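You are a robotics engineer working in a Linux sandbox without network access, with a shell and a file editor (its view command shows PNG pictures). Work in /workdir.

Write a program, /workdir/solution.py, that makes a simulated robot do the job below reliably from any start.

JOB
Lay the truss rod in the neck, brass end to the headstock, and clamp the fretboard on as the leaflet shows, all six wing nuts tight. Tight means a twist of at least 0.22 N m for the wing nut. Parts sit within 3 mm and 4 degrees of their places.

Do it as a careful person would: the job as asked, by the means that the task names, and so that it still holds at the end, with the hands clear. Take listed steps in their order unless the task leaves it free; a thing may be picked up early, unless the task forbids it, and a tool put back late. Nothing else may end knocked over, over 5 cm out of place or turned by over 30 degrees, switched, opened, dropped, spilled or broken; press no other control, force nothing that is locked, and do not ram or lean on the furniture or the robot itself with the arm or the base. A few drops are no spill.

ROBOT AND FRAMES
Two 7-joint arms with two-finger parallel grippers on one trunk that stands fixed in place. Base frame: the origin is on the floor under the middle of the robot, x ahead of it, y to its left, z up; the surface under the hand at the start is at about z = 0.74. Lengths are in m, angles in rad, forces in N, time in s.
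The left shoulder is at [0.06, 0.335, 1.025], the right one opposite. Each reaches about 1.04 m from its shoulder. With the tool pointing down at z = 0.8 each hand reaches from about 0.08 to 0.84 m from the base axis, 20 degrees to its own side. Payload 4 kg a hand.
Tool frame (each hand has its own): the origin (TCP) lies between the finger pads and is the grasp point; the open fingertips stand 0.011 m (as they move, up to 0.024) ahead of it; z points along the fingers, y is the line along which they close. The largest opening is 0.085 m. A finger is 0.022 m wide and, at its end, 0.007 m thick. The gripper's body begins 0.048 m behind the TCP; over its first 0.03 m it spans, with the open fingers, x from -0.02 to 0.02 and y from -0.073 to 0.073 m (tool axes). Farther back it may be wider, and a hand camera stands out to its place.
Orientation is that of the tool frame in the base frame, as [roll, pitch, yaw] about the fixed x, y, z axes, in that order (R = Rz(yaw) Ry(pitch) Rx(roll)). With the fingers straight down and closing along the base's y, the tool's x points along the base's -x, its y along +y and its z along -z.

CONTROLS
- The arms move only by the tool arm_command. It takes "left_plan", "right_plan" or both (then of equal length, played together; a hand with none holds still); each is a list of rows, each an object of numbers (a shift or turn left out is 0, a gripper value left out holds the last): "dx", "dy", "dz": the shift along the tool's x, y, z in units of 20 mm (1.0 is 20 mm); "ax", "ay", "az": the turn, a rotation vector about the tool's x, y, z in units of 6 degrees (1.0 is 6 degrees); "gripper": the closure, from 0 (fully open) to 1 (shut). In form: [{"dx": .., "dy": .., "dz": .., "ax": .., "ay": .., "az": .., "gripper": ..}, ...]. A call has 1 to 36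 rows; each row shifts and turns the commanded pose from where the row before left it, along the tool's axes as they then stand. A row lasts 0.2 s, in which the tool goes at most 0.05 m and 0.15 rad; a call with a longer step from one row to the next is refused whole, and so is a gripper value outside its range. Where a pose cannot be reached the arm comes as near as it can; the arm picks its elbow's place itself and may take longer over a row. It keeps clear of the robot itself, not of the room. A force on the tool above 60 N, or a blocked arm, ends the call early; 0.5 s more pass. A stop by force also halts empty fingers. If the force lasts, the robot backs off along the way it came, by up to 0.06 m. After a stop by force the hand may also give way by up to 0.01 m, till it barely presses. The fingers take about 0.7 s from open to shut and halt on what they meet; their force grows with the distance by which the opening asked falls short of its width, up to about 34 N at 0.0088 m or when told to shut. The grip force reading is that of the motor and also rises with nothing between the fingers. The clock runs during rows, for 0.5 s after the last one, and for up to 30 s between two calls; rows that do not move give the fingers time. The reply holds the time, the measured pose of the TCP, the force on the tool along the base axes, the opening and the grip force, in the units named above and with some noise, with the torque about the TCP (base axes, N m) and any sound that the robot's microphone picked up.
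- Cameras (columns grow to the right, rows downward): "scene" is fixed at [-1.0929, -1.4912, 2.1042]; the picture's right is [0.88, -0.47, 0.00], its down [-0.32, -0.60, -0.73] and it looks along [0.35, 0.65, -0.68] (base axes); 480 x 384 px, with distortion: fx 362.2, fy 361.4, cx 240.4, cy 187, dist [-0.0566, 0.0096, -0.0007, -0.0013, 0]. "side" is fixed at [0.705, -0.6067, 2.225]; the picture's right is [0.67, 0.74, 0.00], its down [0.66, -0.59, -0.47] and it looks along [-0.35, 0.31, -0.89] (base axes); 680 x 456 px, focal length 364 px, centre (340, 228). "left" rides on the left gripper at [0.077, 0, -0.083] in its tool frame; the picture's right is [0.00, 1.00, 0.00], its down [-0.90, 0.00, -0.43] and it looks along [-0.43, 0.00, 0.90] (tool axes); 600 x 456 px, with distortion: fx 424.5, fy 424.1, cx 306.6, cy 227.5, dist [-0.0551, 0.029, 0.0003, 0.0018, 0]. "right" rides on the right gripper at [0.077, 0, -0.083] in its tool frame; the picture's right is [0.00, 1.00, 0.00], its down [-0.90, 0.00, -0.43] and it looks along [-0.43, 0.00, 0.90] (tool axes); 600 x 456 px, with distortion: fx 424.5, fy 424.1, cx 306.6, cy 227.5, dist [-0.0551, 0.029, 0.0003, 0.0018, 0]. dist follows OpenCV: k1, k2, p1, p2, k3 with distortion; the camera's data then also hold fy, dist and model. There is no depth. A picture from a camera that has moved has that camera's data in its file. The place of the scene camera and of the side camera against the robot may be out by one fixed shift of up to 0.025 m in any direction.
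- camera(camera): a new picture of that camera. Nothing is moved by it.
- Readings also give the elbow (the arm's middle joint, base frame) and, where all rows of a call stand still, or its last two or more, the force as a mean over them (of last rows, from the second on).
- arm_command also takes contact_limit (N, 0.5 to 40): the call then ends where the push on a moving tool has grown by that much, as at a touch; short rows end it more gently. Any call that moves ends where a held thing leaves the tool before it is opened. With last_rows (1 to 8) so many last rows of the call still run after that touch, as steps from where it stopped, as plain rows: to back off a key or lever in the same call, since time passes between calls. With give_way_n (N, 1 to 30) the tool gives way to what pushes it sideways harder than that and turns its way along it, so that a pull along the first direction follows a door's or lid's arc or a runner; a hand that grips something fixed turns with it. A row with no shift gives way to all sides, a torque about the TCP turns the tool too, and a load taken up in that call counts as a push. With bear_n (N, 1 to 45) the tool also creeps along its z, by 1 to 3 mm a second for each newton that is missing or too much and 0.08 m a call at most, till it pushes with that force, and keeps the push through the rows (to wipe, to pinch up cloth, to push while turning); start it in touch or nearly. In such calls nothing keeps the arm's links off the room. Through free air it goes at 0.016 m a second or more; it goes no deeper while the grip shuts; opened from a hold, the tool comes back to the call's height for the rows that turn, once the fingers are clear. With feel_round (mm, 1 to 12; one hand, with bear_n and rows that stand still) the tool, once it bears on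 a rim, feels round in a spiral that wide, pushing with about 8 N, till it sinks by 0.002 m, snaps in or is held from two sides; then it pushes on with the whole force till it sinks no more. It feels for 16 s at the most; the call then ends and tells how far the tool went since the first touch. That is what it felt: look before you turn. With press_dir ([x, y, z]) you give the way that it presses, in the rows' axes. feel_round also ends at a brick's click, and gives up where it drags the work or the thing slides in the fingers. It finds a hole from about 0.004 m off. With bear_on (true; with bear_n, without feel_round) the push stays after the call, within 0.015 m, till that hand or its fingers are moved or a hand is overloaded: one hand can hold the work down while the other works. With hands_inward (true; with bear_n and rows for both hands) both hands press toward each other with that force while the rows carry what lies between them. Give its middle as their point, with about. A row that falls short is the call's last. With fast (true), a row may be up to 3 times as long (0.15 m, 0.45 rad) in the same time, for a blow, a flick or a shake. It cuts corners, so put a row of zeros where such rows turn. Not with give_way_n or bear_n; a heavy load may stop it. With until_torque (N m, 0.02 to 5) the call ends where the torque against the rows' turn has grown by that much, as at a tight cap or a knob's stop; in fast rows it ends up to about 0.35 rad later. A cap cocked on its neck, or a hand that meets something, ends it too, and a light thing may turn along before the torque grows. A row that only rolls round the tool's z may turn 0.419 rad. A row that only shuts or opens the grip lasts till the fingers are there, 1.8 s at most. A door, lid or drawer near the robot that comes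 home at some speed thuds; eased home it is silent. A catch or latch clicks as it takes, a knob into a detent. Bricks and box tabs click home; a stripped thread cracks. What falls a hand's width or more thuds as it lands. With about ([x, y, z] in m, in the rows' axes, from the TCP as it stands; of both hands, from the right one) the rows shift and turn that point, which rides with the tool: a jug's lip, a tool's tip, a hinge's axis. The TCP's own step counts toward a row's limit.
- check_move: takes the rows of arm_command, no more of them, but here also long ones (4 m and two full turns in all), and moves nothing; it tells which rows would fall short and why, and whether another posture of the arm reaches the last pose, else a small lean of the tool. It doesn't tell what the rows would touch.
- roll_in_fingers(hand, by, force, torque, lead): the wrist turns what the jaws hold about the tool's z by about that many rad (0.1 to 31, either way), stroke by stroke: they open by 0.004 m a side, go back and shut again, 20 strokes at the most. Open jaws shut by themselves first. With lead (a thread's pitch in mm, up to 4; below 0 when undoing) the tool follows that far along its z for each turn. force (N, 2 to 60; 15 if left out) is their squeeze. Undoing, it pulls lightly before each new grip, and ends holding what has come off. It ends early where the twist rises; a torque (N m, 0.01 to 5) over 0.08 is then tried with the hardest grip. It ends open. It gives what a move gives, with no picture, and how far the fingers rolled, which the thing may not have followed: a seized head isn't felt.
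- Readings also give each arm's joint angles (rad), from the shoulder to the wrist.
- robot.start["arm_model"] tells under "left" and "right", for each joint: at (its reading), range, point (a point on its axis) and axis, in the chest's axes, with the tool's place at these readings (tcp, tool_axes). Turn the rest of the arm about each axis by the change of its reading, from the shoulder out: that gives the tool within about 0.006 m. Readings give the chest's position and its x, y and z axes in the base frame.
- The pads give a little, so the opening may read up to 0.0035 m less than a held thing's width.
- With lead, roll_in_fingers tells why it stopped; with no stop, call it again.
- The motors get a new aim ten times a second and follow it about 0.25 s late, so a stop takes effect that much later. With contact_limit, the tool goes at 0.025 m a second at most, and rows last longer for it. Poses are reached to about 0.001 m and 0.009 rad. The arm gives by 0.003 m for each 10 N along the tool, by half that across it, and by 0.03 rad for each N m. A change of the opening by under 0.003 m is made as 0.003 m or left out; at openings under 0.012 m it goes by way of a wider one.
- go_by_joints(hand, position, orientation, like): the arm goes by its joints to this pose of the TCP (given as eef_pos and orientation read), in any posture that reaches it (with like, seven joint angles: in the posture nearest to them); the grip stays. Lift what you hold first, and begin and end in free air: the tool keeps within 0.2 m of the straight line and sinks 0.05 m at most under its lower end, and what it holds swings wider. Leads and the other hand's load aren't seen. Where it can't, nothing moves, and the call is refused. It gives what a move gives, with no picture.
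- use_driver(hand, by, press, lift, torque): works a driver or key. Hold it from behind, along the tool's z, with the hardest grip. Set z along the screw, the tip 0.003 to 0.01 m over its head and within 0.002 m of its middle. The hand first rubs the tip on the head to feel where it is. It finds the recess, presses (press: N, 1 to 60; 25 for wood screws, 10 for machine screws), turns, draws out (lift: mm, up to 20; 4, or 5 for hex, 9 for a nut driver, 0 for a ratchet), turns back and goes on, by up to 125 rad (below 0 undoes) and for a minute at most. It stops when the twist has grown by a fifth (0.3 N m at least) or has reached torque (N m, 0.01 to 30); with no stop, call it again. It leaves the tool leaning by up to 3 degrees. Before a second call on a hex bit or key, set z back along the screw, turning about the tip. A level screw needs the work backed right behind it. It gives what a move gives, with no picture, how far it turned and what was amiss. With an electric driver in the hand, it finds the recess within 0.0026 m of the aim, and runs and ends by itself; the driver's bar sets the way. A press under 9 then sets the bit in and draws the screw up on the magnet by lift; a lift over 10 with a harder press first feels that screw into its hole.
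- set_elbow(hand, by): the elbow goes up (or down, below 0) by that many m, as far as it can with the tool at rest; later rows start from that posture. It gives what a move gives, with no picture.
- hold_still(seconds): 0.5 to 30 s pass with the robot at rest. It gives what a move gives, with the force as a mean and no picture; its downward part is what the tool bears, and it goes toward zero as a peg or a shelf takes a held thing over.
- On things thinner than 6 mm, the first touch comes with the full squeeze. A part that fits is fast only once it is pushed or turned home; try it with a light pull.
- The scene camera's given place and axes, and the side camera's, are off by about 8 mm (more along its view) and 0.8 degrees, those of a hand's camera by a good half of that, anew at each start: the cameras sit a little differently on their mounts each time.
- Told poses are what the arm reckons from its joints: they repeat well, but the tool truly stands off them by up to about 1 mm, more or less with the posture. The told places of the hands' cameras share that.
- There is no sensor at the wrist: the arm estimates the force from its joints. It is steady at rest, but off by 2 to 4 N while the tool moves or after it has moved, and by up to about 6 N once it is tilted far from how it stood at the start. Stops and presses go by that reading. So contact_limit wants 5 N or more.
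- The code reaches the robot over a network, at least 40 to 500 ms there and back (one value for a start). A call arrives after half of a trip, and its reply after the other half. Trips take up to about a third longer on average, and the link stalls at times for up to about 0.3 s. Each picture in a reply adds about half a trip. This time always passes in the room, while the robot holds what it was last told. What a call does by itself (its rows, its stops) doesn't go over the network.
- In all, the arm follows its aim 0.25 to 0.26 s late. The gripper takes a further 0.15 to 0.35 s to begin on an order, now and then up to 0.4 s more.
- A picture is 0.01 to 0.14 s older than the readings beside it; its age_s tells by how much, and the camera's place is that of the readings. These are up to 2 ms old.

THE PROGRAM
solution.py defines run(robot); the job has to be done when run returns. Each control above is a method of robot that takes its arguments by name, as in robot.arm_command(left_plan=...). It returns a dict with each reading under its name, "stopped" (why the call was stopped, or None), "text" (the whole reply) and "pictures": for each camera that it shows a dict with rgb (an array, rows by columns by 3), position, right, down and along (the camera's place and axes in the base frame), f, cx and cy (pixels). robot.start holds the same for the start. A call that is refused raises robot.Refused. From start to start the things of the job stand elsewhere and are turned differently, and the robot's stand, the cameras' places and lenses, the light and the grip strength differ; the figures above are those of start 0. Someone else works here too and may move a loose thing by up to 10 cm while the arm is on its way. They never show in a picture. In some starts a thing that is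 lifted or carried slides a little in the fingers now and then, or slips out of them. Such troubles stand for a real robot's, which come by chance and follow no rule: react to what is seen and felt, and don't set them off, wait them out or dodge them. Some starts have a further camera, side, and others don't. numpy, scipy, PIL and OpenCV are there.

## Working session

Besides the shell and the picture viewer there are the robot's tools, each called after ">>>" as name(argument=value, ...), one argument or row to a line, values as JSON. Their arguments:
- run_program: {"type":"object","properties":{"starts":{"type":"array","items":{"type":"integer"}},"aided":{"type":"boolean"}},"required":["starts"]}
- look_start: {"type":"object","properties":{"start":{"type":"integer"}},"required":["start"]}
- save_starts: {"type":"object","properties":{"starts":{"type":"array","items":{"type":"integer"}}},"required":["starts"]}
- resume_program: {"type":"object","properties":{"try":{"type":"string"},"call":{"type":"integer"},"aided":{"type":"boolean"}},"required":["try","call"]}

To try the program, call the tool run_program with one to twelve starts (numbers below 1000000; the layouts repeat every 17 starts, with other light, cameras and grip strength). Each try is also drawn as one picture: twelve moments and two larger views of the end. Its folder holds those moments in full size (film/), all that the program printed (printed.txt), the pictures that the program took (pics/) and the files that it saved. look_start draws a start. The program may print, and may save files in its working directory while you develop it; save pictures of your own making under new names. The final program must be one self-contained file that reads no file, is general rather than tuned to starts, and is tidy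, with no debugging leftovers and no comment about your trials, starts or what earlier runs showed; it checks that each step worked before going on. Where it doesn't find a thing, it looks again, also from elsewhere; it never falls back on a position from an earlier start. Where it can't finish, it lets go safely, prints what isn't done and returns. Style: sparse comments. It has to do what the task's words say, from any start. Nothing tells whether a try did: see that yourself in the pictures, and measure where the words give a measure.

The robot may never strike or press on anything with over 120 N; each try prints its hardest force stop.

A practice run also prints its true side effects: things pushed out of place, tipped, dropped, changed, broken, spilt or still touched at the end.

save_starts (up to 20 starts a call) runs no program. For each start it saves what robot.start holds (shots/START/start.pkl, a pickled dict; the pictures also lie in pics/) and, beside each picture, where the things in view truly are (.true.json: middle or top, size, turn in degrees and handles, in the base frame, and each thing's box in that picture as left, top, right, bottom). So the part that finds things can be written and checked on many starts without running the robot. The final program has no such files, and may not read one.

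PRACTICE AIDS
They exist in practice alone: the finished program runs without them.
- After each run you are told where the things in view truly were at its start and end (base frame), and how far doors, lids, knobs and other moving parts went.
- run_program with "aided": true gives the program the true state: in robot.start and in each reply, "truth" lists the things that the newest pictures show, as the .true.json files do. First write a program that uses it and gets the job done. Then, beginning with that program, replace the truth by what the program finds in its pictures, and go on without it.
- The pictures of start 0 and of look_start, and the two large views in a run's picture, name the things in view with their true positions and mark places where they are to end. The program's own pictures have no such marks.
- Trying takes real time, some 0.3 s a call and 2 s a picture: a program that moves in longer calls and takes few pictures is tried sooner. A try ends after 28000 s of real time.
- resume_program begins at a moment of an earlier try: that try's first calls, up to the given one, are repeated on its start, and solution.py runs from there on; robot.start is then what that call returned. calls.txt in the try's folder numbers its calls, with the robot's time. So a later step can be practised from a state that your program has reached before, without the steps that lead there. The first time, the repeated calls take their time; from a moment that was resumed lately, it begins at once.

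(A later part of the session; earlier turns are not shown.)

>>> run_program(
  starts=[44,45,46,47,48,49,50,51,52,53,54,55],
)

```text
start 44: the program ran to its end; ended at 1911 s after 873 calls; force stops 0; side effects: none; picture: runs/050_start44/film.png
truly, at the start (base frame, m): blue truss rod middle [0.761, 0.236, 0.745], turned -89.0 degrees; slotted rosewood fretboard middle [0.69, 0.275, 0.76], turned -86.0 degrees; long maple caul middle [0.668, -0.257, 0.752], turned -91.0 degrees; brass locating pin middle [0.582, -0.336, 0.766], turned -87.0 degrees; brass locating pin middle [0.584, -0.392, 0.766], turned -87.0 degrees; red clamp bar middle [0.754, -0.082, 0.746], turned -3.0 degrees; red clamp bar middle [0.919, -0.335, 0.746], turned -35.0 degrees; red clamp bar middle [0.548, -0.504, 0.746], turned 78.0 degrees; wing nut middle [0.409, -0.048, 0.748], turned -178.0 degrees; wing nut middle [0.363, -0.305, 0.748], turned 60.0 degrees; wing nut middle [0.797, -0.289, 0.748], turned -64.0 degrees; wing nut middle [0.738, -0.237, 0.748], turned 134.0 degrees; wing nut middle [0.734, -0.329, 0.748], turned -72.0 degrees; wing nut board middle [0.535, -0.367, 0.75], turned -87.0 degrees; neck clamping jig middle [0.557, 0.09, 0.79], turned -90.0 degrees; fretboard rest middle [0.69, 0.275, 0.748], turned -86.0 degrees
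truly, at the end (base frame, m): blue truss rod middle [0.557, 0.014, 0.783], turned -90.0 degrees; slotted rosewood fretboard middle [0.557, 0.005, 0.791], turned -90.0 degrees; long maple caul middle [0.557, 0.005, 0.806], turned -90.0 degrees; brass locating pin middle [0.569, 0.2, 0.792], turned -31.0 degrees; red clamp bar middle [0.556, -0.145, 0.824], turned -90.0 degrees; red clamp bar middle [0.556, 0.005, 0.824], turned -89.0 degrees; red clamp bar middle [0.557, 0.156, 0.824], turned 90.0 degrees; wing nut middle [0.51, 0.155, 0.84], turned -106.0 degrees; wing nut middle [0.604, 0.005, 0.84], turned -157.0 degrees; wing nut middle [0.604, -0.145, 0.84], turned -107.0 degrees; wing nut middle [0.604, 0.155, 0.84], turned 63.0 degrees; short tone bar middle [0.432, -0.708, 0.747], turned 2.0 degrees; short brace middle [0.567, -0.664, 0.745], turned 0.0 degrees; long tone bar middle [0.442, -0.752, 0.747], turned -1.0 degrees; short brace middle [0.587, -0.708, 0.745], turned 3.0 degrees; wing nut board middle [0.535, -0.367, 0.75], turned -87.0 degrees
END t=1911 calls 873 done [873]

start 45: the program ran to its end; ended at 2036 s after 958 calls; force stops 0; side effects: none; picture: runs/050_start45/film.png
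truly, at the start (base frame, m): blue truss rod middle [0.758, 0.321, 0.745], turned -92.0 degrees; slotted rosewood fretboard middle [0.691, 0.347, 0.76], turned -87.0 degrees; long maple caul middle [0.68, -0.139, 0.752], turned -90.0 degrees; brass locating pin middle [0.579, -0.247, 0.766], turned -85.0 degrees; brass locating pin middle [0.584, -0.303, 0.766], turned -85.0 degrees; red clamp bar middle [0.751, 0.024, 0.746], turned -8.0 degrees; red clamp bar middle [0.747, -0.162, 0.746], turned -9.0 degrees; red clamp bar middle [0.745, -0.344, 0.746], turned -1.0 degrees; wing nut middle [0.906, -0.16, 0.748], turned -153.0 degrees; wing nut middle [0.486, -0.253, 0.757], turned -19.0 degrees; wing nut middle [0.377, -0.428, 0.748], turned 42.0 degrees; wing nut middle [0.656, -0.434, 0.748], turned 124.0 degrees; wing nut middle [0.908, -0.348, 0.748], turned -79.0 degrees; wing nut middle [0.592, -0.202, 0.757], turned 160.0 degrees; neck clamping jig middle [0.557, 0.19, 0.79], turned -90.0 degrees; wing nut board middle [0.534, -0.28, 0.75], turned -85.0 degrees
truly, at the end (base frame, m): blue truss rod middle [0.556, 0.114, 0.783], turned -90.0 degrees; slotted rosewood fretboard middle [0.556, 0.104, 0.791], turned -90.0 degrees; long maple caul middle [0.556, 0.104, 0.806], turned -90.0 degrees; red clamp bar middle [0.557, -0.045, 0.824], turned -90.0 degrees; red clamp bar middle [0.556, 0.105, 0.824], turned -91.0 degrees; red clamp bar middle [0.558, 0.255, 0.824], turned -90.0 degrees; wing nut middle [0.51, 0.255, 0.841], turned -125.0 degrees; short tone bar middle [0.432, -0.608, 0.747], turned 2.0 degrees; long tone bar middle [0.442, -0.652, 0.747], turned -1.0 degrees; short brace middle [0.567, -0.564, 0.745], turned 0.0 degrees; red-marked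 cross brace middle [0.497, -0.698, 0.747], turned 0.0 degrees; wing nut board middle [0.534, -0.28, 0.75], turned -85.0 degrees; hardware board middle [0.562, 0.835, 0.75], turned -90.0 degrees; fretboard rest middle [0.691, 0.347, 0.748], turned -87.0 degrees
Setback: the wing nut is not where it was. [485]
Setback: the jaws closed to 0 mm on the wing nut. [528]
Setback: no loose wing nut is to be seen. [764]
> push wing nut False from [ 828. -130.  747.] to [ 828. -130.  747.] [798]
Setback: the wing nut can't be taken where it lies. [798]
Setback: no loose wing nut is to be seen. [816]
> push wing nut False from [ 828. -130.  747.] to [ 828. -130.  747.] [850]
Setback: the wing nut can't be taken where it lies. [850]
Setback: no loose wing nut is to be seen. [868]
> push wing nut False from [ 828. -130.  748.] to [ 828. -130.  748.] [902]
Setback: the wing nut can't be taken where it lies. [902]
Setback: no loose wing nut is to be seen. [920]
> push wing nut False from [ 828. -131.  747.] to [ 828. -131.  747.] [954]
Setback: the wing nut can't be taken where it lies. [954]
END t=2036 calls 958 NOT DONE 11 [958]

start 46: the program ran to its end; ended at 2143 s after 941 calls; force stops 0; side effects: none; picture: runs/050_start46/film.png
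truly, at the start (base frame, m): blue truss rod middle [0.765, 0.197, 0.745], turned -90.0 degrees; slotted rosewood fretboard middle [0.702, 0.203, 0.76], turned -87.0 degrees; long maple caul middle [0.68, -0.351, 0.752], turned -89.0 degrees; brass locating pin middle [0.594, -0.373, 0.766], turned -88.0 degrees; brass locating pin middle [0.596, -0.429, 0.766], turned -88.0 degrees; red clamp bar middle [0.741, -0.135, 0.746], turned 179.0 degrees; red clamp bar middle [0.896, -0.381, 0.746], turned -50.0 degrees; red clamp bar middle [0.749, -0.465, 0.746], turned 4.0 degrees; wing nut middle [0.294, -0.401, 0.748], turned -145.0 degrees; wing nut middle [0.422, -0.346, 0.748], turned 79.0 degrees; wing nut middle [0.901, -0.469, 0.748], turned 89.0 degrees; wing nut middle [0.554, -0.567, 0.748], turned -87.0 degrees; wing nut middle [0.344, -0.082, 0.748], turned -97.0 degrees; wing nut middle [0.757, -0.354, 0.748], turned 0.0 degrees; wing nut board middle [0.547, -0.402, 0.75], turned -88.0 degrees; neck clamping jig middle [0.557, 0.04, 0.79], turned -90.0 degrees
truly, at the end (base frame, m): blue truss rod middle [0.557, -0.036, 0.783], turned -90.0 degrees; slotted rosewood fretboard middle [0.556, -0.045, 0.791], turned -90.0 degrees; long maple caul middle [0.557, -0.045, 0.806], turned 90.0 degrees; brass locating pin middle [0.569, 0.15, 0.792], turned -34.0 degrees; red clamp bar middle [0.556, -0.195, 0.824], turned 89.0 degrees; red clamp bar middle [0.556, 0.106, 0.824], turned -90.0 degrees; red clamp bar middle [0.558, -0.045, 0.824], turned 89.0 degrees; wing nut middle [0.604, -0.045, 0.84], turned 103.0 degrees; wing nut middle [0.51, -0.195, 0.84], turned -77.0 degrees; wing nut middle [0.604, 0.105, 0.84], turned 47.0 degrees; wing nut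 middle [0.51, 0.105, 0.84], turned 57.0 degrees; wing nut middle [0.51, -0.045, 0.84], turned 115.0 degrees; wing nut middle [0.604, -0.195, 0.84], turned -116.0 degrees; black speed knob middle [0.429, 0.661, 0.747], turned -90.0 degrees; black speed knob middle [0.367, 0.673, 0.747], turned -90.0 degrees; knurled thumb bolt middle [0.617, 0.625, 0.762], turned -90.0 degrees
Setback: the clamp bar has moved. [220]
END t=2142 calls 941 done [941]

start 47: the program ran to its end; ended at 1992 s after 907 calls; force stops 0; side effects: none; picture: runs/050_start47/film.png
truly, at the start (base frame, m): blue truss rod middle [0.774, 0.214, 0.745], turned -91.0 degrees; slotted rosewood fretboard middle [0.687, 0.203, 0.76], turned -89.0 degrees; long maple caul middle [0.69, -0.348, 0.752], turned -92.0 degrees; brass locating pin middle [0.6, -0.392, 0.766], turned -90.0 degrees; brass locating pin middle [0.6, -0.448, 0.766], turned -90.0 degrees; red clamp bar middle [0.758, -0.105, 0.746], turned 6.0 degrees; red clamp bar middle [0.842, -0.373, 0.746], turned 112.0 degrees; red clamp bar middle [0.866, -0.452, 0.746], turned 98.0 degrees; wing nut middle [0.386, -0.14, 0.748], turned -92.0 degrees; wing nut middle [0.323, -0.333, 0.748], turned 141.0 degrees; wing nut middle [0.527, -0.597, 0.748], turned 76.0 degrees; wing nut middle [0.426, -0.353, 0.748], turned -110.0 degrees; wing nut middle [0.615, -0.538, 0.748], turned 95.0 degrees; wing nut middle [0.352, -0.441, 0.748], turned 60.0 degrees; neck clamping jig middle [0.557, 0.04, 0.79], turned -90.0 degrees; wing nut board middle [0.552, -0.42, 0.75], turned -90.0 degrees
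truly, at the end (base frame, m): blue truss rod middle [0.555, -0.036, 0.783], turned -90.0 degrees; slotted rosewood fretboard middle [0.555, -0.045, 0.791], turned -90.0 degrees; long maple caul middle [0.555, -0.045, 0.806], turned -90.0 degrees; brass locating pin middle [0.568, 0.15, 0.792], turned -22.0 degrees; red clamp bar middle [0.554, -0.195, 0.824], turned -90.0 degrees; red clamp bar middle [0.555, -0.046, 0.824], turned 90.0 degrees; red clamp bar middle [0.557, 0.105, 0.824], turned 90.0 degrees; wing nut middle [0.603, 0.105, 0.84], turned 26.0 degrees; wing nut middle [0.509, 0.105, 0.84], turned 46.0 degrees; hardware board middle [0.562, 0.685, 0.75], turned -90.0 degrees; wing nut board middle [0.552, -0.42, 0.75], turned -90.0 degrees; short tone bar middle [0.432, -0.758, 0.747], turned 2.0 degrees; long tone bar middle [0.442, -0.802, 0.747], turned -1.0 degrees; red-marked cross brace middle [0.497, -0.848, 0.747], turned 0.0 degrees
END t=1992 calls 907 done [907]

start 48: the program ran to its end; ended at 1975 s after 872 calls; force stops 0; side effects: none; picture: runs/050_start48/film.png
truly, at the start (base frame, m): blue truss rod middle [0.759, 0.336, 0.745], turned -88.0 degrees; slotted rosewood fretboard middle [0.684, 0.377, 0.76], turned -94.0 degrees; long maple caul middle [0.689, -0.146, 0.752], turned -93.0 degrees; brass locating pin middle [0.584, -0.244, 0.766], turned -85.0 degrees; brass locating pin middle [0.589, -0.3, 0.766], turned -85.0 degrees; red clamp bar middle [0.757, 0.01, 0.746], turned 0.0 degrees; red clamp bar middle [0.757, -0.145, 0.746], turned 0.0 degrees; red clamp bar middle [0.836, -0.226, 0.746], turned -34.0 degrees; wing nut middle [0.489, -0.405, 0.748], turned 160.0 degrees; wing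 nut middle [0.587, -0.18, 0.75], turned 15.0 degrees; wing nut middle [0.57, -0.372, 0.748], turned 35.0 degrees; wing nut middle [0.757, -0.352, 0.748], turned -93.0 degrees; wing nut middle [0.351, -0.322, 0.748], turned 16.0 degrees; wing nut middle [0.431, -0.15, 0.748], turned 13.0 degrees; neck clamping jig middle [0.557, 0.19, 0.79], turned -90.0 degrees; wing nut board middle [0.539, -0.276, 0.75], turned -85.0 degrees
truly, at the end (base frame, m): blue truss rod middle [0.557, 0.114, 0.783], turned -90.0 degrees; slotted rosewood fretboard middle [0.557, 0.105, 0.791], turned -90.0 degrees; long maple caul middle [0.557, 0.105, 0.806], turned -90.0 degrees; brass locating pin middle [0.569, 0.3, 0.792], turned -51.0 degrees; red clamp bar middle [0.558, -0.045, 0.824], turned -90.0 degrees; red clamp bar middle [0.558, 0.105, 0.824], turned -89.0 degrees; red clamp bar middle [0.558, 0.256, 0.824], turned -90.0 degrees; wing nut middle [0.604, 0.255, 0.84], turned 43.0 degrees; wing nut middle [0.51, 0.255, 0.84], turned 89.0 degrees; wing nut middle [0.604, 0.105, 0.84], turned 25.0 degrees; short tone bar middle [0.432, -0.608, 0.747], turned 2.0 degrees; long tone bar middle [0.442, -0.652, 0.747], turned -1.0 degrees; red-marked cross brace middle [0.497, -0.698, 0.747], turned 0.0 degrees; short brace middle [0.607, -0.652, 0.745], turned -2.0 degrees; wing nut board middle [0.539, -0.276, 0.75], turned -84.0 degrees; hardware board middle [0.562, 0.835, 0.75], turned -90.0 degrees
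END t=1975 calls 872 done [872]

start 49: the program ran to its end; ended at 2113 s after 927 calls; force stops 0; side effects: none; picture: runs/050_start49/film.png
truly, at the start (base frame, m): blue truss rod middle [0.762, 0.235, 0.745], turned -90.0 degrees; slotted rosewood fretboard middle [0.699, 0.291, 0.76], turned -86.0 degrees; long maple caul middle [0.682, -0.285, 0.752], turned -93.0 degrees; brass locating pin middle [0.6, -0.342, 0.766], turned -90.0 degrees; brass locating pin middle [0.6, -0.398, 0.766], turned -90.0 degrees; red clamp bar middle [0.75, -0.128, 0.746], turned 1.0 degrees; red clamp bar middle [0.799, -0.325, 0.746], turned -65.0 degrees; red clamp bar middle [0.916, -0.379, 0.746], turned -176.0 degrees; wing nut middle [0.438, -0.323, 0.748], turned -172.0 degrees; wing nut middle [0.781, -0.241, 0.748], turned 167.0 degrees; wing nut middle [0.397, -0.433, 0.748], turned -169.0 degrees; wing nut middle [0.584, -0.296, 0.757], turned -87.0 degrees; wing nut middle [0.531, -0.292, 0.757], turned -97.0 degrees; wing nut board middle [0.552, -0.37, 0.75], turned -90.0 degrees; neck clamping jig middle [0.557, 0.09, 0.79], turned -90.0 degrees; fretboard rest middle [0.699, 0.291, 0.748], turned -86.0 degrees
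truly, at the end (base frame, m): blue truss rod middle [0.557, 0.014, 0.783], turned -90.0 degrees; slotted rosewood fretboard middle [0.557, 0.005, 0.791], turned -90.0 degrees; long maple caul middle [0.557, 0.004, 0.806], turned -90.0 degrees; brass locating pin middle [0.569, 0.2, 0.792], turned -42.0 degrees; red clamp bar middle [0.558, -0.145, 0.824], turned -90.0 degrees; red clamp bar middle [0.557, 0.005, 0.824], turned -90.0 degrees; red clamp bar middle [0.558, 0.155, 0.824], turned -90.0 degrees; wing nut middle [0.51, 0.155, 0.84], turned 80.0 degrees; wing nut middle [0.604, 0.155, 0.84], turned 36.0 degrees; short tone bar middle [0.432, -0.708, 0.747], turned 2.0 degrees; short brace middle [0.567, -0.664, 0.745], turned 0.0 degrees; long tone bar middle [0.442, -0.752, 0.747], turned -1.0 degrees; short brace middle [0.587, -0.708, 0.745], turned 3.0 degrees; hardware board middle [0.562, 0.735, 0.75], turned -90.0 degrees; wing nut board middle [0.553, -0.37, 0.75], turned -90.0 degrees; red-marked cross brace middle [0.497, -0.798, 0.747], turned 0.0 degrees
END t=2113 calls 927 done [927]

start 50: the program ran to its end; ended at 2082 s after 999 calls; force stops 0; side effects: none; picture: runs/050_start50/film.png
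truly, at the start (base frame, m): blue truss rod middle [0.751, 0.33, 0.745], turned -90.0 degrees; slotted rosewood fretboard middle [0.679, 0.296, 0.76], turned -92.0 degrees; long maple caul middle [0.678, -0.252, 0.752], turned -89.0 degrees; brass locating pin middle [0.6, -0.292, 0.766], turned -90.0 degrees; brass locating pin middle [0.6, -0.348, 0.766], turned -90.0 degrees; red clamp bar middle [0.751, -0.054, 0.746], turned -1.0 degrees; red clamp bar middle [0.744, -0.223, 0.746], turned 4.0 degrees; red clamp bar middle [0.878, -0.202, 0.746], turned -86.0 degrees; wing nut middle [0.57, -0.458, 0.748], turned -24.0 degrees; wing nut middle [0.404, -0.128, 0.748], turned 46.0 degrees; wing nut middle [0.805, -0.193, 0.748], turned -107.0 degrees; wing nut middle [0.788, -0.334, 0.748], turned 95.0 degrees; wing nut middle [0.846, -0.325, 0.748], turned -168.0 degrees; neck clamping jig middle [0.557, 0.14, 0.79], turned -90.0 degrees; wing nut board middle [0.552, -0.32, 0.75], turned -90.0 degrees; fretboard rest middle [0.679, 0.296, 0.748], turned -92.0 degrees
truly, at the end (base frame, m): blue truss rod middle [0.556, 0.065, 0.783], turned -90.0 degrees; slotted rosewood fretboard middle [0.556, 0.055, 0.791], turned -90.0 degrees; long maple caul middle [0.556, 0.056, 0.806], turned -90.0 degrees; brass locating pin middle [0.569, 0.25, 0.792], turned -42.0 degrees; red clamp bar middle [0.555, -0.095, 0.824], turned -90.0 degrees; red clamp bar middle [0.555, 0.056, 0.824], turned -90.0 degrees; red clamp bar middle [0.557, 0.205, 0.824], turned -91.0 degrees; wing nut middle [0.603, 0.205, 0.84], turned 51.0 degrees; wing nut middle [0.509, 0.206, 0.84], turned 87.0 degrees; short tone bar middle [0.432, -0.658, 0.747], turned 2.0 degrees; long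 tone bar middle [0.442, -0.702, 0.747], turned -1.0 degrees; red-marked cross brace middle [0.497, -0.748, 0.747], turned 0.0 degrees; black speed knob middle [0.429, 0.761, 0.747], turned -90.0 degrees; black speed knob middle [0.367, 0.773, 0.747], turned -90.0 degrees; black speed knob middle [0.429, 0.823, 0.747], turned -90.0 degrees; hardware board middle [0.562, 0.785, 0.75], turned -90.0 degrees
Setback: the wing nut is not where it was. [420]
END t=2082 calls 999 done [999]

start 51: the program ran to its end; ended at 2545 s after 1128 calls; force stops 0; side effects: none; picture: runs/050_start51/film.png
truly, at the start (base frame, m): blue truss rod middle [0.773, 0.376, 0.745], turned -89.0 degrees; slotted rosewood fretboard middle [0.697, 0.354, 0.76], turned -86.0 degrees; long maple caul middle [0.689, -0.137, 0.752], turned -92.0 degrees; brass locating pin middle [0.604, -0.231, 0.766], turned -88.0 degrees; brass locating pin middle [0.606, -0.287, 0.766], turned -88.0 degrees; red clamp bar middle [0.758, 0.031, 0.746], turned -8.0 degrees; red clamp bar middle [0.759, -0.156, 0.746], turned 0.0 degrees; red clamp bar middle [0.879, -0.212, 0.746], turned 5.0 degrees; wing nut middle [0.433, -0.005, 0.748], turned -54.0 degrees; wing nut middle [0.694, -0.403, 0.748], turned 45.0 degrees; wing nut middle [0.761, -0.27, 0.748], turned 4.0 degrees; wing nut middle [0.545, -0.194, 0.757], turned -39.0 degrees; wing nut middle [0.774, -0.331, 0.748], turned 120.0 degrees; wing nut board middle [0.557, -0.261, 0.75], turned -88.0 degrees; neck clamping jig middle [0.557, 0.19, 0.79], turned -90.0 degrees; short brace middle [0.567, -0.564, 0.745], turned 0.0 degrees
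truly, at the end (base frame, m): blue truss rod middle [0.557, 0.114, 0.783], turned -90.0 degrees; slotted rosewood fretboard middle [0.557, 0.105, 0.791], turned -90.0 degrees; long maple caul middle [0.556, 0.105, 0.806], turned -90.0 degrees; brass locating pin middle [0.569, 0.3, 0.792], turned -54.0 degrees; red clamp bar middle [0.557, -0.045, 0.824], turned -91.0 degrees; red clamp bar middle [0.556, 0.105, 0.824], turned -90.0 degrees; red clamp bar middle [0.557, 0.254, 0.824], turned -90.0 degrees; wing nut middle [0.51, 0.255, 0.84], turned 91.0 degrees; wing nut middle [0.604, 0.105, 0.84], turned 27.0 degrees; wing nut middle [0.604, 0.255, 0.84], turned 48.0 degrees; short tone bar middle [0.432, -0.608, 0.747], turned 2.0 degrees; long tone bar middle [0.442, -0.652, 0.747], turned -1.0 degrees; red-marked cross brace middle [0.497, -0.698, 0.747], turned 0.0 degrees; black speed knob middle [0.429, 0.811, 0.747], turned -90.0 degrees; black speed knob middle [0.367, 0.823, 0.747], turned -90.0 degrees; hardware board middle [0.562, 0.835, 0.75], turned -90.0 degrees
Setback: the pin slipped out of the fingers. [132]
> push pin False from [ 603. -227.  749.] to [ 603. -227.  749.] [171]
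Setback: the pin can't be taken where it lies. [171]
Setback: a wing nut has slid in the fingers. [662]
Setback: the wing nut slipped out of the fingers. [784]
END t=2545 calls 1128 done [1128]

start 52: the program ran to its end; ended at 2605 s after 1092 calls; force stops 0; side effects: none; picture: runs/050_start52/film.png
truly, at the start (base frame, m): blue truss rod middle [0.75, 0.329, 0.745], turned -89.0 degrees; slotted rosewood fretboard middle [0.679, 0.37, 0.76], turned -89.0 degrees; long maple caul middle [0.682, -0.139, 0.752], turned -91.0 degrees; brass locating pin middle [0.58, -0.224, 0.766], turned -86.0 degrees; brass locating pin middle [0.584, -0.28, 0.766], turned -86.0 degrees; red clamp bar middle [0.757, 0.01, 0.746], turned 0.0 degrees; red clamp bar middle [0.773, -0.173, 0.746], turned 179.0 degrees; red clamp bar middle [0.781, -0.378, 0.746], turned 164.0 degrees; wing nut middle [0.587, -0.412, 0.748], turned -131.0 degrees; wing nut middle [0.387, -0.269, 0.748], turned 166.0 degrees; wing nut middle [0.38, -0.386, 0.748], turned -76.0 degrees; wing nut middle [0.516, -0.24, 0.757], turned 133.0 degrees; wing nut middle [0.747, -0.063, 0.75], turned 80.0 degrees; wing nut middle [0.919, -0.142, 0.748], turned -78.0 degrees; wing nut board middle [0.534, -0.256, 0.75], turned -86.0 degrees; neck clamping jig middle [0.557, 0.19, 0.79], turned -90.0 degrees
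truly, at the end (base frame, m): blue truss rod middle [0.556, 0.114, 0.783], turned -90.0 degrees; slotted rosewood fretboard middle [0.556, 0.105, 0.791], turned -90.0 degrees; long maple caul middle [0.556, 0.106, 0.806], turned -91.0 degrees; brass locating pin middle [0.569, 0.3, 0.792], turned -68.0 degrees; red clamp bar middle [0.556, -0.045, 0.824], turned 90.0 degrees; red clamp bar middle [0.557, 0.105, 0.824], turned 90.0 degrees; red clamp bar middle [0.557, 0.256, 0.824], turned 90.0 degrees; wing nut middle [0.603, 0.105, 0.84], turned -126.0 degrees; wing nut middle [0.602, -0.045, 0.84], turned 101.0 degrees; wing nut middle [0.509, 0.256, 0.84], turned -90.0 degrees; wing nut middle [0.508, -0.044, 0.84], turned 117.0 degrees; wing nut middle [0.603, 0.255, 0.84], turned 56.0 degrees; wing nut middle [0.509, 0.106, 0.84], turned -119.0 degrees; short tone bar middle [0.432, -0.608, 0.747], turned 2.0 degrees; long tone bar middle [0.442, -0.652, 0.747], turned -1.0 degrees; short brace middle [0.567, -0.564, 0.745], turned 0.0 degrees
Setback: the jaws closed to 16 mm on the wing nut. [332]
Setback: a wing nut has slid in the fingers. [424]
Setback: a wing nut has slid in the fingers. [560]
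END t=2605 calls 1092 done [1092]

start 53: the program ran to its end; ended at 2446 s after 988 calls; force stops 0; side effects: none; picture: runs/050_start53/film.png
truly, at the start (base frame, m): blue truss rod middle [0.767, 0.288, 0.745], turned -88.0 degrees; slotted rosewood fretboard middle [0.69, 0.287, 0.76], turned -95.0 degrees; long maple caul middle [0.674, -0.21, 0.752], turned -92.0 degrees; brass locating pin middle [0.6, -0.292, 0.766], turned -90.0 degrees; brass locating pin middle [0.6, -0.348, 0.766], turned -90.0 degrees; red clamp bar middle [0.748, -0.031, 0.746], turned 7.0 degrees; red clamp bar middle [0.9, -0.296, 0.746], turned -169.0 degrees; red clamp bar middle [0.817, -0.347, 0.746], turned -26.0 degrees; wing nut middle [0.502, -0.462, 0.748], turned 50.0 degrees; wing nut middle [0.416, -0.381, 0.748], turned 71.0 degrees; wing nut middle [0.753, -0.461, 0.748], turned 152.0 degrees; wing nut middle [0.743, -0.194, 0.748], turned 116.0 degrees; wing nut middle [0.369, -0.216, 0.748], turned -84.0 degrees; wing nut middle [0.666, -0.502, 0.748], turned -155.0 degrees; wing nut board middle [0.552, -0.32, 0.75], turned -90.0 degrees; neck clamping jig middle [0.557, 0.14, 0.79], turned -90.0 degrees
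truly, at the end (base frame, m): blue truss rod middle [0.556, 0.064, 0.783], turned -90.0 degrees; slotted rosewood fretboard middle [0.556, 0.055, 0.791], turned -90.0 degrees; long maple caul middle [0.556, 0.056, 0.806], turned -90.0 degrees; brass locating pin middle [0.568, 0.25, 0.792], turned -52.0 degrees; red clamp bar middle [0.557, -0.095, 0.824], turned 89.0 degrees; red clamp bar middle [0.556, 0.205, 0.824], turned -91.0 degrees; red clamp bar middle [0.556, 0.055, 0.824], turned -90.0 degrees; wing nut middle [0.603, 0.055, 0.84], turned 31.0 degrees; wing nut middle [0.509, 0.055, 0.84], turned 56.0 degrees; wing nut middle [0.509, 0.205, 0.84], turned -103.0 degrees; wing nut middle [0.603, -0.095, 0.84], turned 75.0 degrees; wing nut middle [0.509, -0.095, 0.84], turned -60.0 degrees; wing nut middle [0.603, 0.205, 0.84], turned 35.0 degrees; short tone bar middle [0.432, -0.658, 0.747], turned 2.0 degrees; long tone bar middle [0.442, -0.702, 0.747], turned -1.0 degrees; short brace middle [0.567, -0.614, 0.745], turned 0.0 degrees
Setback: the right hand was stopped on its way: the arm fell short. [310]
Setback: the clamp bar slipped out of the fingers. [312]
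END t=2446 calls 988 done [988]

start 54: the program ran to its end; ended at 2216 s after 998 calls; force stops 0; side effects: none; picture: runs/050_start54/film.png
truly, at the start (base frame, m): blue truss rod middle [0.753, 0.327, 0.745], turned -90.0 degrees; slotted rosewood fretboard middle [0.679, 0.334, 0.76], turned -88.0 degrees; long maple caul middle [0.667, -0.153, 0.752], turned -91.0 degrees; brass locating pin middle [0.563, -0.274, 0.766], turned -82.0 degrees; brass locating pin middle [0.571, -0.329, 0.766], turned -82.0 degrees; red clamp bar middle [0.756, 0.029, 0.746], turned 0.0 degrees; red clamp bar middle [0.727, -0.183, 0.746], turned -4.0 degrees; red clamp bar middle [0.818, -0.298, 0.746], turned 138.0 degrees; wing nut middle [0.389, -0.119, 0.748], turned -82.0 degrees; wing nut middle [0.501, -0.237, 0.757], turned -87.0 degrees; wing nut middle [0.837, -0.185, 0.748], turned -112.0 degrees; wing nut middle [0.514, -0.364, 0.757], turned 114.0 degrees; wing nut middle [0.787, -0.19, 0.748], turned 105.0 degrees; wing nut board middle [0.52, -0.308, 0.75], turned -82.0 degrees; short brace middle [0.567, -0.564, 0.745], turned 0.0 degrees; neck clamping jig middle [0.557, 0.19, 0.79], turned -90.0 degrees
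truly, at the end (base frame, m): blue truss rod middle [0.557, 0.114, 0.783], turned -90.0 degrees; slotted rosewood fretboard middle [0.557, 0.105, 0.791], turned -90.0 degrees; long maple caul middle [0.556, 0.105, 0.806], turned -90.0 degrees; brass locating pin middle [0.569, 0.3, 0.792], turned -62.0 degrees; red clamp bar middle [0.557, -0.045, 0.824], turned 90.0 degrees; red clamp bar middle [0.557, 0.104, 0.824], turned -90.0 degrees; red clamp bar middle [0.557, 0.255, 0.824], turned 89.0 degrees; wing nut middle [0.604, 0.255, 0.84], turned 63.0 degrees; wing nut middle [0.603, 0.105, 0.84], turned 33.0 degrees; wing nut middle [0.51, 0.255, 0.84], turned 84.0 degrees; short tone bar middle [0.432, -0.608, 0.747], turned 2.0 degrees; long tone bar middle [0.442, -0.652, 0.747], turned -1.0 degrees; short brace middle [0.567, -0.564, 0.745], turned 0.0 degrees; red-marked cross brace middle [0.497, -0.698, 0.747], turned 0.0 degrees; short brace middle [0.607, -0.652, 0.745], turned -2.0 degrees; wing nut board middle [0.521, -0.303, 0.75], turned -80.0 degrees
END t=2216 calls 998 done [998]

start 55: the program ran to its end; ended at 2167 s after 932 calls; force stops 0; side effects: none; picture: runs/050_start55/film.png
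truly, at the start (base frame, m): blue truss rod middle [0.746, 0.335, 0.745], turned -92.0 degrees; slotted rosewood fretboard middle [0.679, 0.375, 0.76], turned -91.0 degrees; long maple caul middle [0.674, -0.137, 0.752], turned -89.0 degrees; brass locating pin middle [0.6, -0.242, 0.766], turned -90.0 degrees; brass locating pin middle [0.6, -0.298, 0.766], turned -90.0 degrees; red clamp bar middle [0.757, 0.033, 0.746], turned -178.0 degrees; red clamp bar middle [0.892, -0.2, 0.746], turned -130.0 degrees; red clamp bar middle [0.889, -0.343, 0.746], turned -117.0 degrees; wing nut middle [0.598, -0.445, 0.748], turned -92.0 degrees; wing nut middle [0.532, -0.235, 0.757], turned 3.0 degrees; wing nut middle [0.398, -0.244, 0.748], turned -75.0 degrees; wing nut middle [0.464, -0.416, 0.748], turned 0.0 degrees; wing nut middle [0.738, -0.12, 0.748], turned 106.0 degrees; wing nut middle [0.759, -0.193, 0.748], turned 56.0 degrees; neck clamping jig middle [0.557, 0.19, 0.79], turned -90.0 degrees; wing nut board middle [0.552, -0.27, 0.75], turned -90.0 degrees
truly, at the end (base frame, m): blue truss rod middle [0.556, 0.114, 0.783], turned -90.0 degrees; slotted rosewood fretboard middle [0.556, 0.105, 0.791], turned -90.0 degrees; long maple caul middle [0.557, 0.106, 0.806], turned -90.0 degrees; brass locating pin middle [0.569, 0.3, 0.792], turned -49.0 degrees; red clamp bar middle [0.557, -0.045, 0.824], turned -90.0 degrees; red clamp bar middle [0.557, 0.105, 0.824], turned -91.0 degrees; red clamp bar middle [0.557, 0.255, 0.824], turned -90.0 degrees; wing nut middle [0.603, 0.255, 0.84], turned 61.0 degrees; wing nut middle [0.509, -0.045, 0.84], turned 128.0 degrees; wing nut middle [0.509, 0.255, 0.84], turned 96.0 degrees; wing nut middle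 [0.603, -0.045, 0.84], turned 100.0 degrees; wing nut middle [0.603, 0.105, 0.84], turned 20.0 degrees; short tone bar middle [0.432, -0.608, 0.747], turned 2.0 degrees; long tone bar middle [0.442, -0.652, 0.747], turned -1.0 degrees; red-marked cross brace middle [0.497, -0.698, 0.747], turned 0.0 degrees; black speed knob middle [0.429, 0.811, 0.747], turned -90.0 degrees
END t=2167 calls 932 done [932]
```

```bash
cd /workdir; sed -n '/## step 9/,$p' runs/050_start45/log.txt | cut -c1-230 | head -120; cat dev/vs.py
```

```text
## step 9 run_down call 395 t=796
  [401] take wing nut [ 492.   -244.56  756.74] yaw -19.4 tilt 90.0 right: width 32 ROUGH open 44 lean 10 twist -1.2 stretch 452 cost 1.9 -> goal tilt 90 lean 13 twist -1.7
     got width 32.0
  [421] take wing nut [400.99  85.03 748.22] yaw -0.7 tilt 90.0 right: width 38 open 50 lean 54 twist 1.2 stretch 376 cost 2.6 -> goal tilt 0 lean 36 twist 0.8
     grazed after 2.6 F [1.7 2.  0.1]
     got width 38.4
  [442] take wing nut [395.99  -0.01 740.05] yaw 2.1 tilt 0.0 right: width 17 open 29 lean 0 twist -0.7 stretch 477 cost 0.6 -> goal tilt 0 lean 0 twist 0.0
     got width 16.8
   [451] in hand, 1 views: share 0.87 slid 1.4 [ 0.6 -0.3  0.5 -0.   2.4  0. ]
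## step 10 run_down call 479 t=1011
   [485] locate wing nut False share 0.00 at [ 905. -162.  751.] moved 0.0
Setback: the wing nut is not where it was.
   [515] stock boar(538,-279,746) nut(656,-435,751) nut(909,-349,751) nut(377,-427,751) nut(855,-154,751)
  [521] take wing nut [ 860.17 -162.81  748.05] yaw -149.7 tilt 90.0 right: width 31 ROUGH open 43 lean 45 twist 1.2 stretch 699 cost 3.3 -> goal tilt 90 lean 45 twist 1.2
Setback: the jaws closed to 0 mm on the wing nut.
   [546] stock boar(538,-279,746) nut(656,-434,751) nut(909,-348,751) nut(377,-427,751)
  [552] take wing nut [ 369.33 -420.08  748.63] yaw 42.3 tilt 90.0 right: width 39 open 51 lean 30 twist -0.4 stretch 478 cost 2.3 -> goal tilt 0 lean 60 twist 1.2
     got width 38.8
  [572] take wing nut [394.77  76.61 739.92] yaw -0.1 tilt 0.0 left: width 17 open 29 lean 0 twist 2.5 stretch 426 cost 0.8 -> goal tilt 0 lean 0 twist 0.1
     got width 16.8
   [582] in hand, 1 views: share 0.84 slid 1.2 [-0.2 -0.3  0.3 -0.   1.7  0. ]
## step 11 run_down call 610 t=1319
  [618] take wing nut [ 647.04 -440.38  748.32] yaw 123.8 tilt 90.0 right: width 18 open 30 lean 0 twist -0.8 stretch 606 cost 0.9 -> goal tilt 90 lean 0 twist 2.3
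     got width 18.0
  [639] take wing nut [392.38  85.5  748.19] yaw 1.2 tilt 90.0 right: width 38 open 50 lean 54 twist 1.2 stretch 377 cost 2.6 -> goal tilt 0 lean 36 twist 0.7
     grazed after 3.5 F [0.  1.4 0.8]
     got width 38.1
  [662] take wing nut [396.24   1.22 739.97] yaw 29.8 tilt 0.0 left: width 17 open 29 lean 0 twist -1.3 stretch 476 cost 0.6 -> goal tilt 0 lean 0 twist 0.1
     got width 16.8
   [671] in hand, 1 views: share 0.81 slid 1.1 [-0.6 -0.3  0.2 -0.   1.  -0. ]
## step 12 run_down call 699 t=1558
  [707] take wing nut [ 918.32 -345.81  748.08] yaw -79.0 tilt 90.0 right: width 39 open 51 lean 54 twist 0.3 stretch 596 cost 2.2 -> goal tilt 0 lean 36 twist 0.6
     got width 38.8
  [727] take wing nut [396.51   0.83 740.01] yaw -1.2 tilt 0.0 left: width 17 open 29 lean 0 twist -0.8 stretch 477 cost 0.7 -> goal tilt 0 lean 0 twist -0.2
     got width 16.8
   [736] in hand, 1 views: share 0.90 slid 1.3 [-0.3 -0.1 -0.1  0.   2.1 -0. ]
## step 13 run_down call 764 t=1738
Setback: no loose wing nut is to be seen.
   [792] stock boar(538,-279,745) nut(820,-136,751)
   [798] locate wing nut True share 0.85 at [ 828. -130.  747.] moved 10.7
> push wing nut False from [ 828. -130.  747.] to [ 828. -130.  747.]
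Setback: the wing nut can't be taken where it lies.
   [816] stock boar(538,-279,745)
Setback: no loose wing nut is to be seen.
   [844] stock boar(538,-279,746) nut(819,-137,751)
   [850] locate wing nut True share 0.84 at [ 828. -130.  747.] moved 11.6
> push wing nut False from [ 828. -130.  747.] to [ 828. -130.  747.]
Setback: the wing nut can't be taken where it lies.
   [868] stock boar(538,-280,746)
Setback: no loose wing nut is to be seen.
   [896] stock boar(538,-280,746) nut(820,-136,751)
   [902] locate wing nut True share 0.82 at [ 828. -130.  748.] moved 10.7
> push wing nut False from [ 828. -130.  748.] to [ 828. -130.  748.]
Setback: the wing nut can't be taken where it lies.
   [920] stock boar(538,-279,746)
Setback: no loose wing nut is to be seen.
   [948] stock boar(537,-279,745) nut(819,-136,751)
   [954] locate wing nut True share 0.86 at [ 828. -131.  747.] moved 10.8
> push wing nut False from [ 828. -131.  747.] to [ 828. -131.  747.]
Setback: the wing nut can't be taken where it lies.
END t=2036 calls 958 NOT DONE 11
# usage: vs.py run out.png cols scale call[:x,y,z,half]...   (point in the jig frame)
import os; os.chdir('/workdir')
from off import *
run,out,cols,scale=sys.argv[1],sys.argv[2],int(sys.argv[3]),float(sys.argv[4])
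run=glob.glob(f'runs/{run}*')[0] if not os.path.isdir(run) else run
items=sys.argv[5:] or [os.path.basename(f)[1:5] for f in sorted(glob.glob(run+'/v*.pkl'))]
ims=[]
P={p.name:p for p in sol.__dict__.values() if isinstance(p,Part)}
for it in items:
    mark=it.endswith('+'); it=it.rstrip('+')
    n,*crop=it.split(':'); c,vs,d=load(f'{run}/v{int(n):04d}.pkl')
    cr=None
    if crop:
        a=[float(x) for x in crop[0].split(',')]; cr=(carry(d['jig'],a[:3]),a[3])
    things=[(P[k].edges,p) for k,p,f in d['things']] if mark else []
    im=draw(vs[0],things,scale,cr).copy(); cv2.putText(im,n,(4,16),0,.55,(0,255,255),2); ims.append(im)
sheet(ims,out,cols); print(items)
```

```bash
cd /workdir; ls runs/050_start45/v*.pkl | sed 's/.*\/v//;s/.pkl//' | tr '\n' ' '; sed -n 478,532p runs/050_start45/calls.txt | cut -c1-200
```

```text
0005 0008 0013 0016 0019 0022 0025 0028 0031 0034 0039 0042 0045 0048 0051 0054 0058 0061 0067 0070 0073 0085 0091 0094 0097 0100 0103 0106 0112 0120 0124 0127 0130 0136 0139 0149 0153 0156 0162 0165 0168 0172 0179 0185 0188 0194 0197 0200 0214 0221 0225 0228 0233 0239 0247 0251 0254 0257 0263 0273 0279 0282 0285 0291 0301 0307 0310 0313 0328 0331 0336 0351 0354 0361 0367 0398 0401 0404 0418 0421 0426 0439 0442 0445 0451 0482 0485 0492 0495 0498 0501 0506 0509 0512 0515 0518 0521 0524 0535 0538 0543 0546 0549 0552 0555 0569 0572 0575 0582 0615 0618 0621 0636 0639 0644 0659 0662 0665 0671 0704 0707 0710 0724 0727 0730 0736 0769 0772 0775 0778 0783 0786 0789 0792 0795 0798 0805 0808 0813 0816 0821 0824 0827 0830 0835 0838 0841 0844 0847 0850 0857 0860 0865 0868 0873 0876 0879 0882 0887 0890 0893 0896 0899 0902 0909 0912 0917 0920 0925 0928 0931 0934 0939 0942 0945 0948 0951 0954 478 1010.2 s arm_command
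479 1011.4 s hold_still
480 1011.6 s check_move
481 1020.2 s arm_command
482 1020.3 s camera
483 1020.6 s check_move
484 1026.8 s arm_command
485 1026.9 s camera
486 1031.6 s arm_command
487 1033.3 s arm_command
488 1033.4 s check_move
489 1038.1 s arm_command
490 1038.2 s check_move
491 1042.4 s arm_command
492 1042.5 s camera
493 1042.8 s check_move
494 1046.1 s arm_command
495 1046.3 s camera
496 1046.5 s check_move
497 1049.3 s arm_command
498 1049.5 s camera
499 1049.7 s check_move
500 1053.1 s arm_command
501 1053.2 s camera
502 1053.5 s check_move
503 1055.1 s arm_command
504 1055.2 s check_move
505 1058.8 s arm_command
506 1059.0 s camera
507 1059.2 s check_move
508 1062.5 s arm_command
509 1062.7 s camera
510 1062.9 s check_move
511 1065.7 s arm_command
512 1065.9 s camera
513 1066.1 s check_move
514 1068.7 s arm_command
515 1068.9 s camera
516 1071.4 s check_move
517 1075.8 s arm_command
518 1075.9 s camera
519 1076.2 s check_move
520 1083.0 s arm_command
521 1083.1 s camera
522 1098.8 s check_move
523 1106.4 s arm_command
524 1106.5 s camera
525 1109.8 s arm_command
526 1111.2 s arm_command
527 1112.8 s arm_command
528 1113.9 s arm_command
529 1115.1 s arm_command
530 1116.7 s arm_command
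531 1116.9 s check_move
532 1121.9 s arm_command
```

View /workdir/runs/050_start45/film.png

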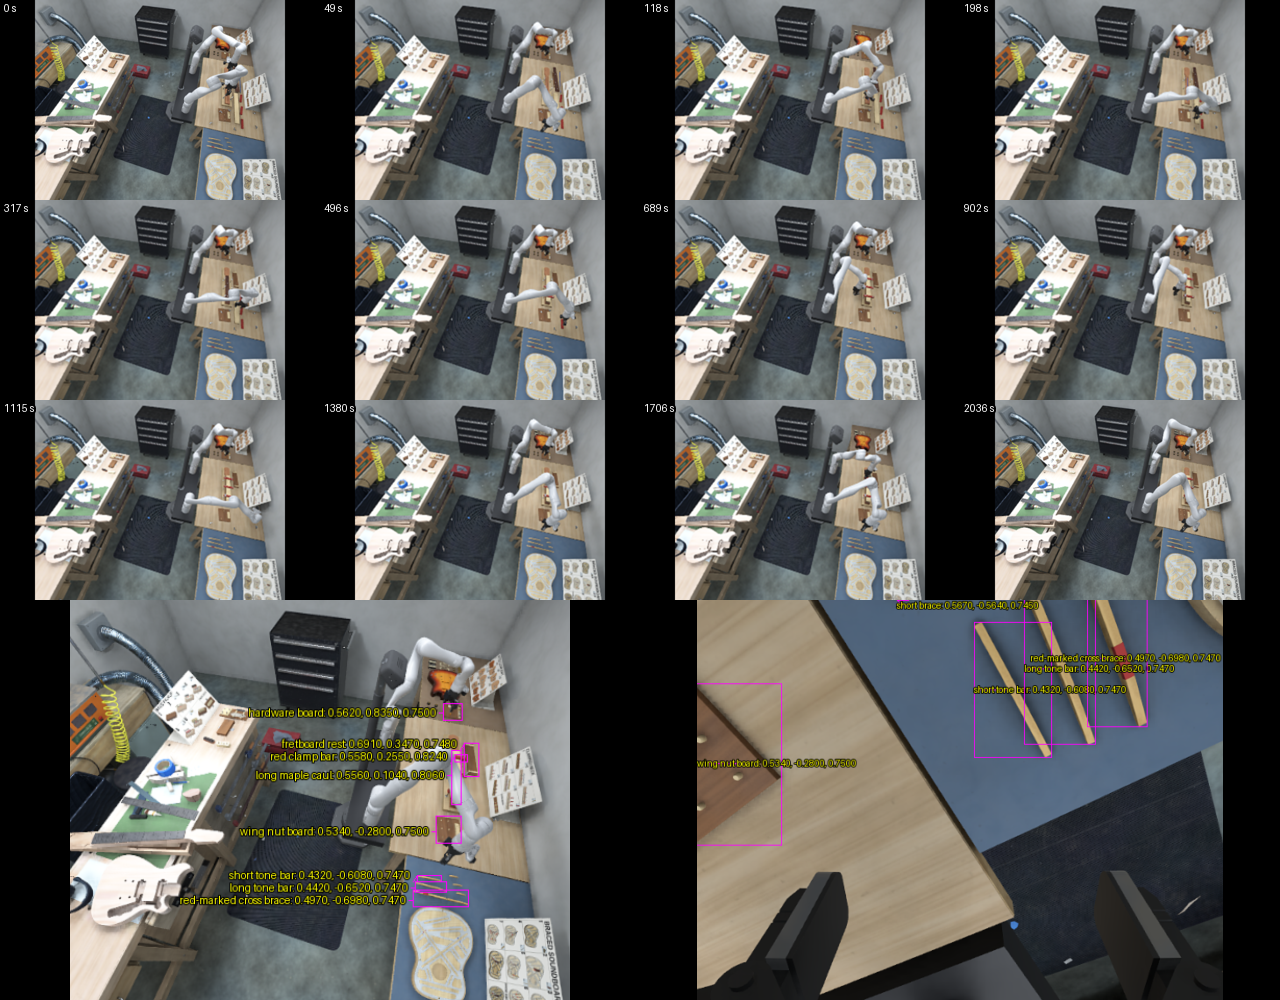

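```bash
cd /workdir; python3 dev/vs.py 050_start45 a.png 3 0.8 482 485 518+ 521+ 524+ 535 795+ 798+ 783
```

```text
['482', '485', '518+', '521+', '524+', '535', '795+', '798+', '783']
```

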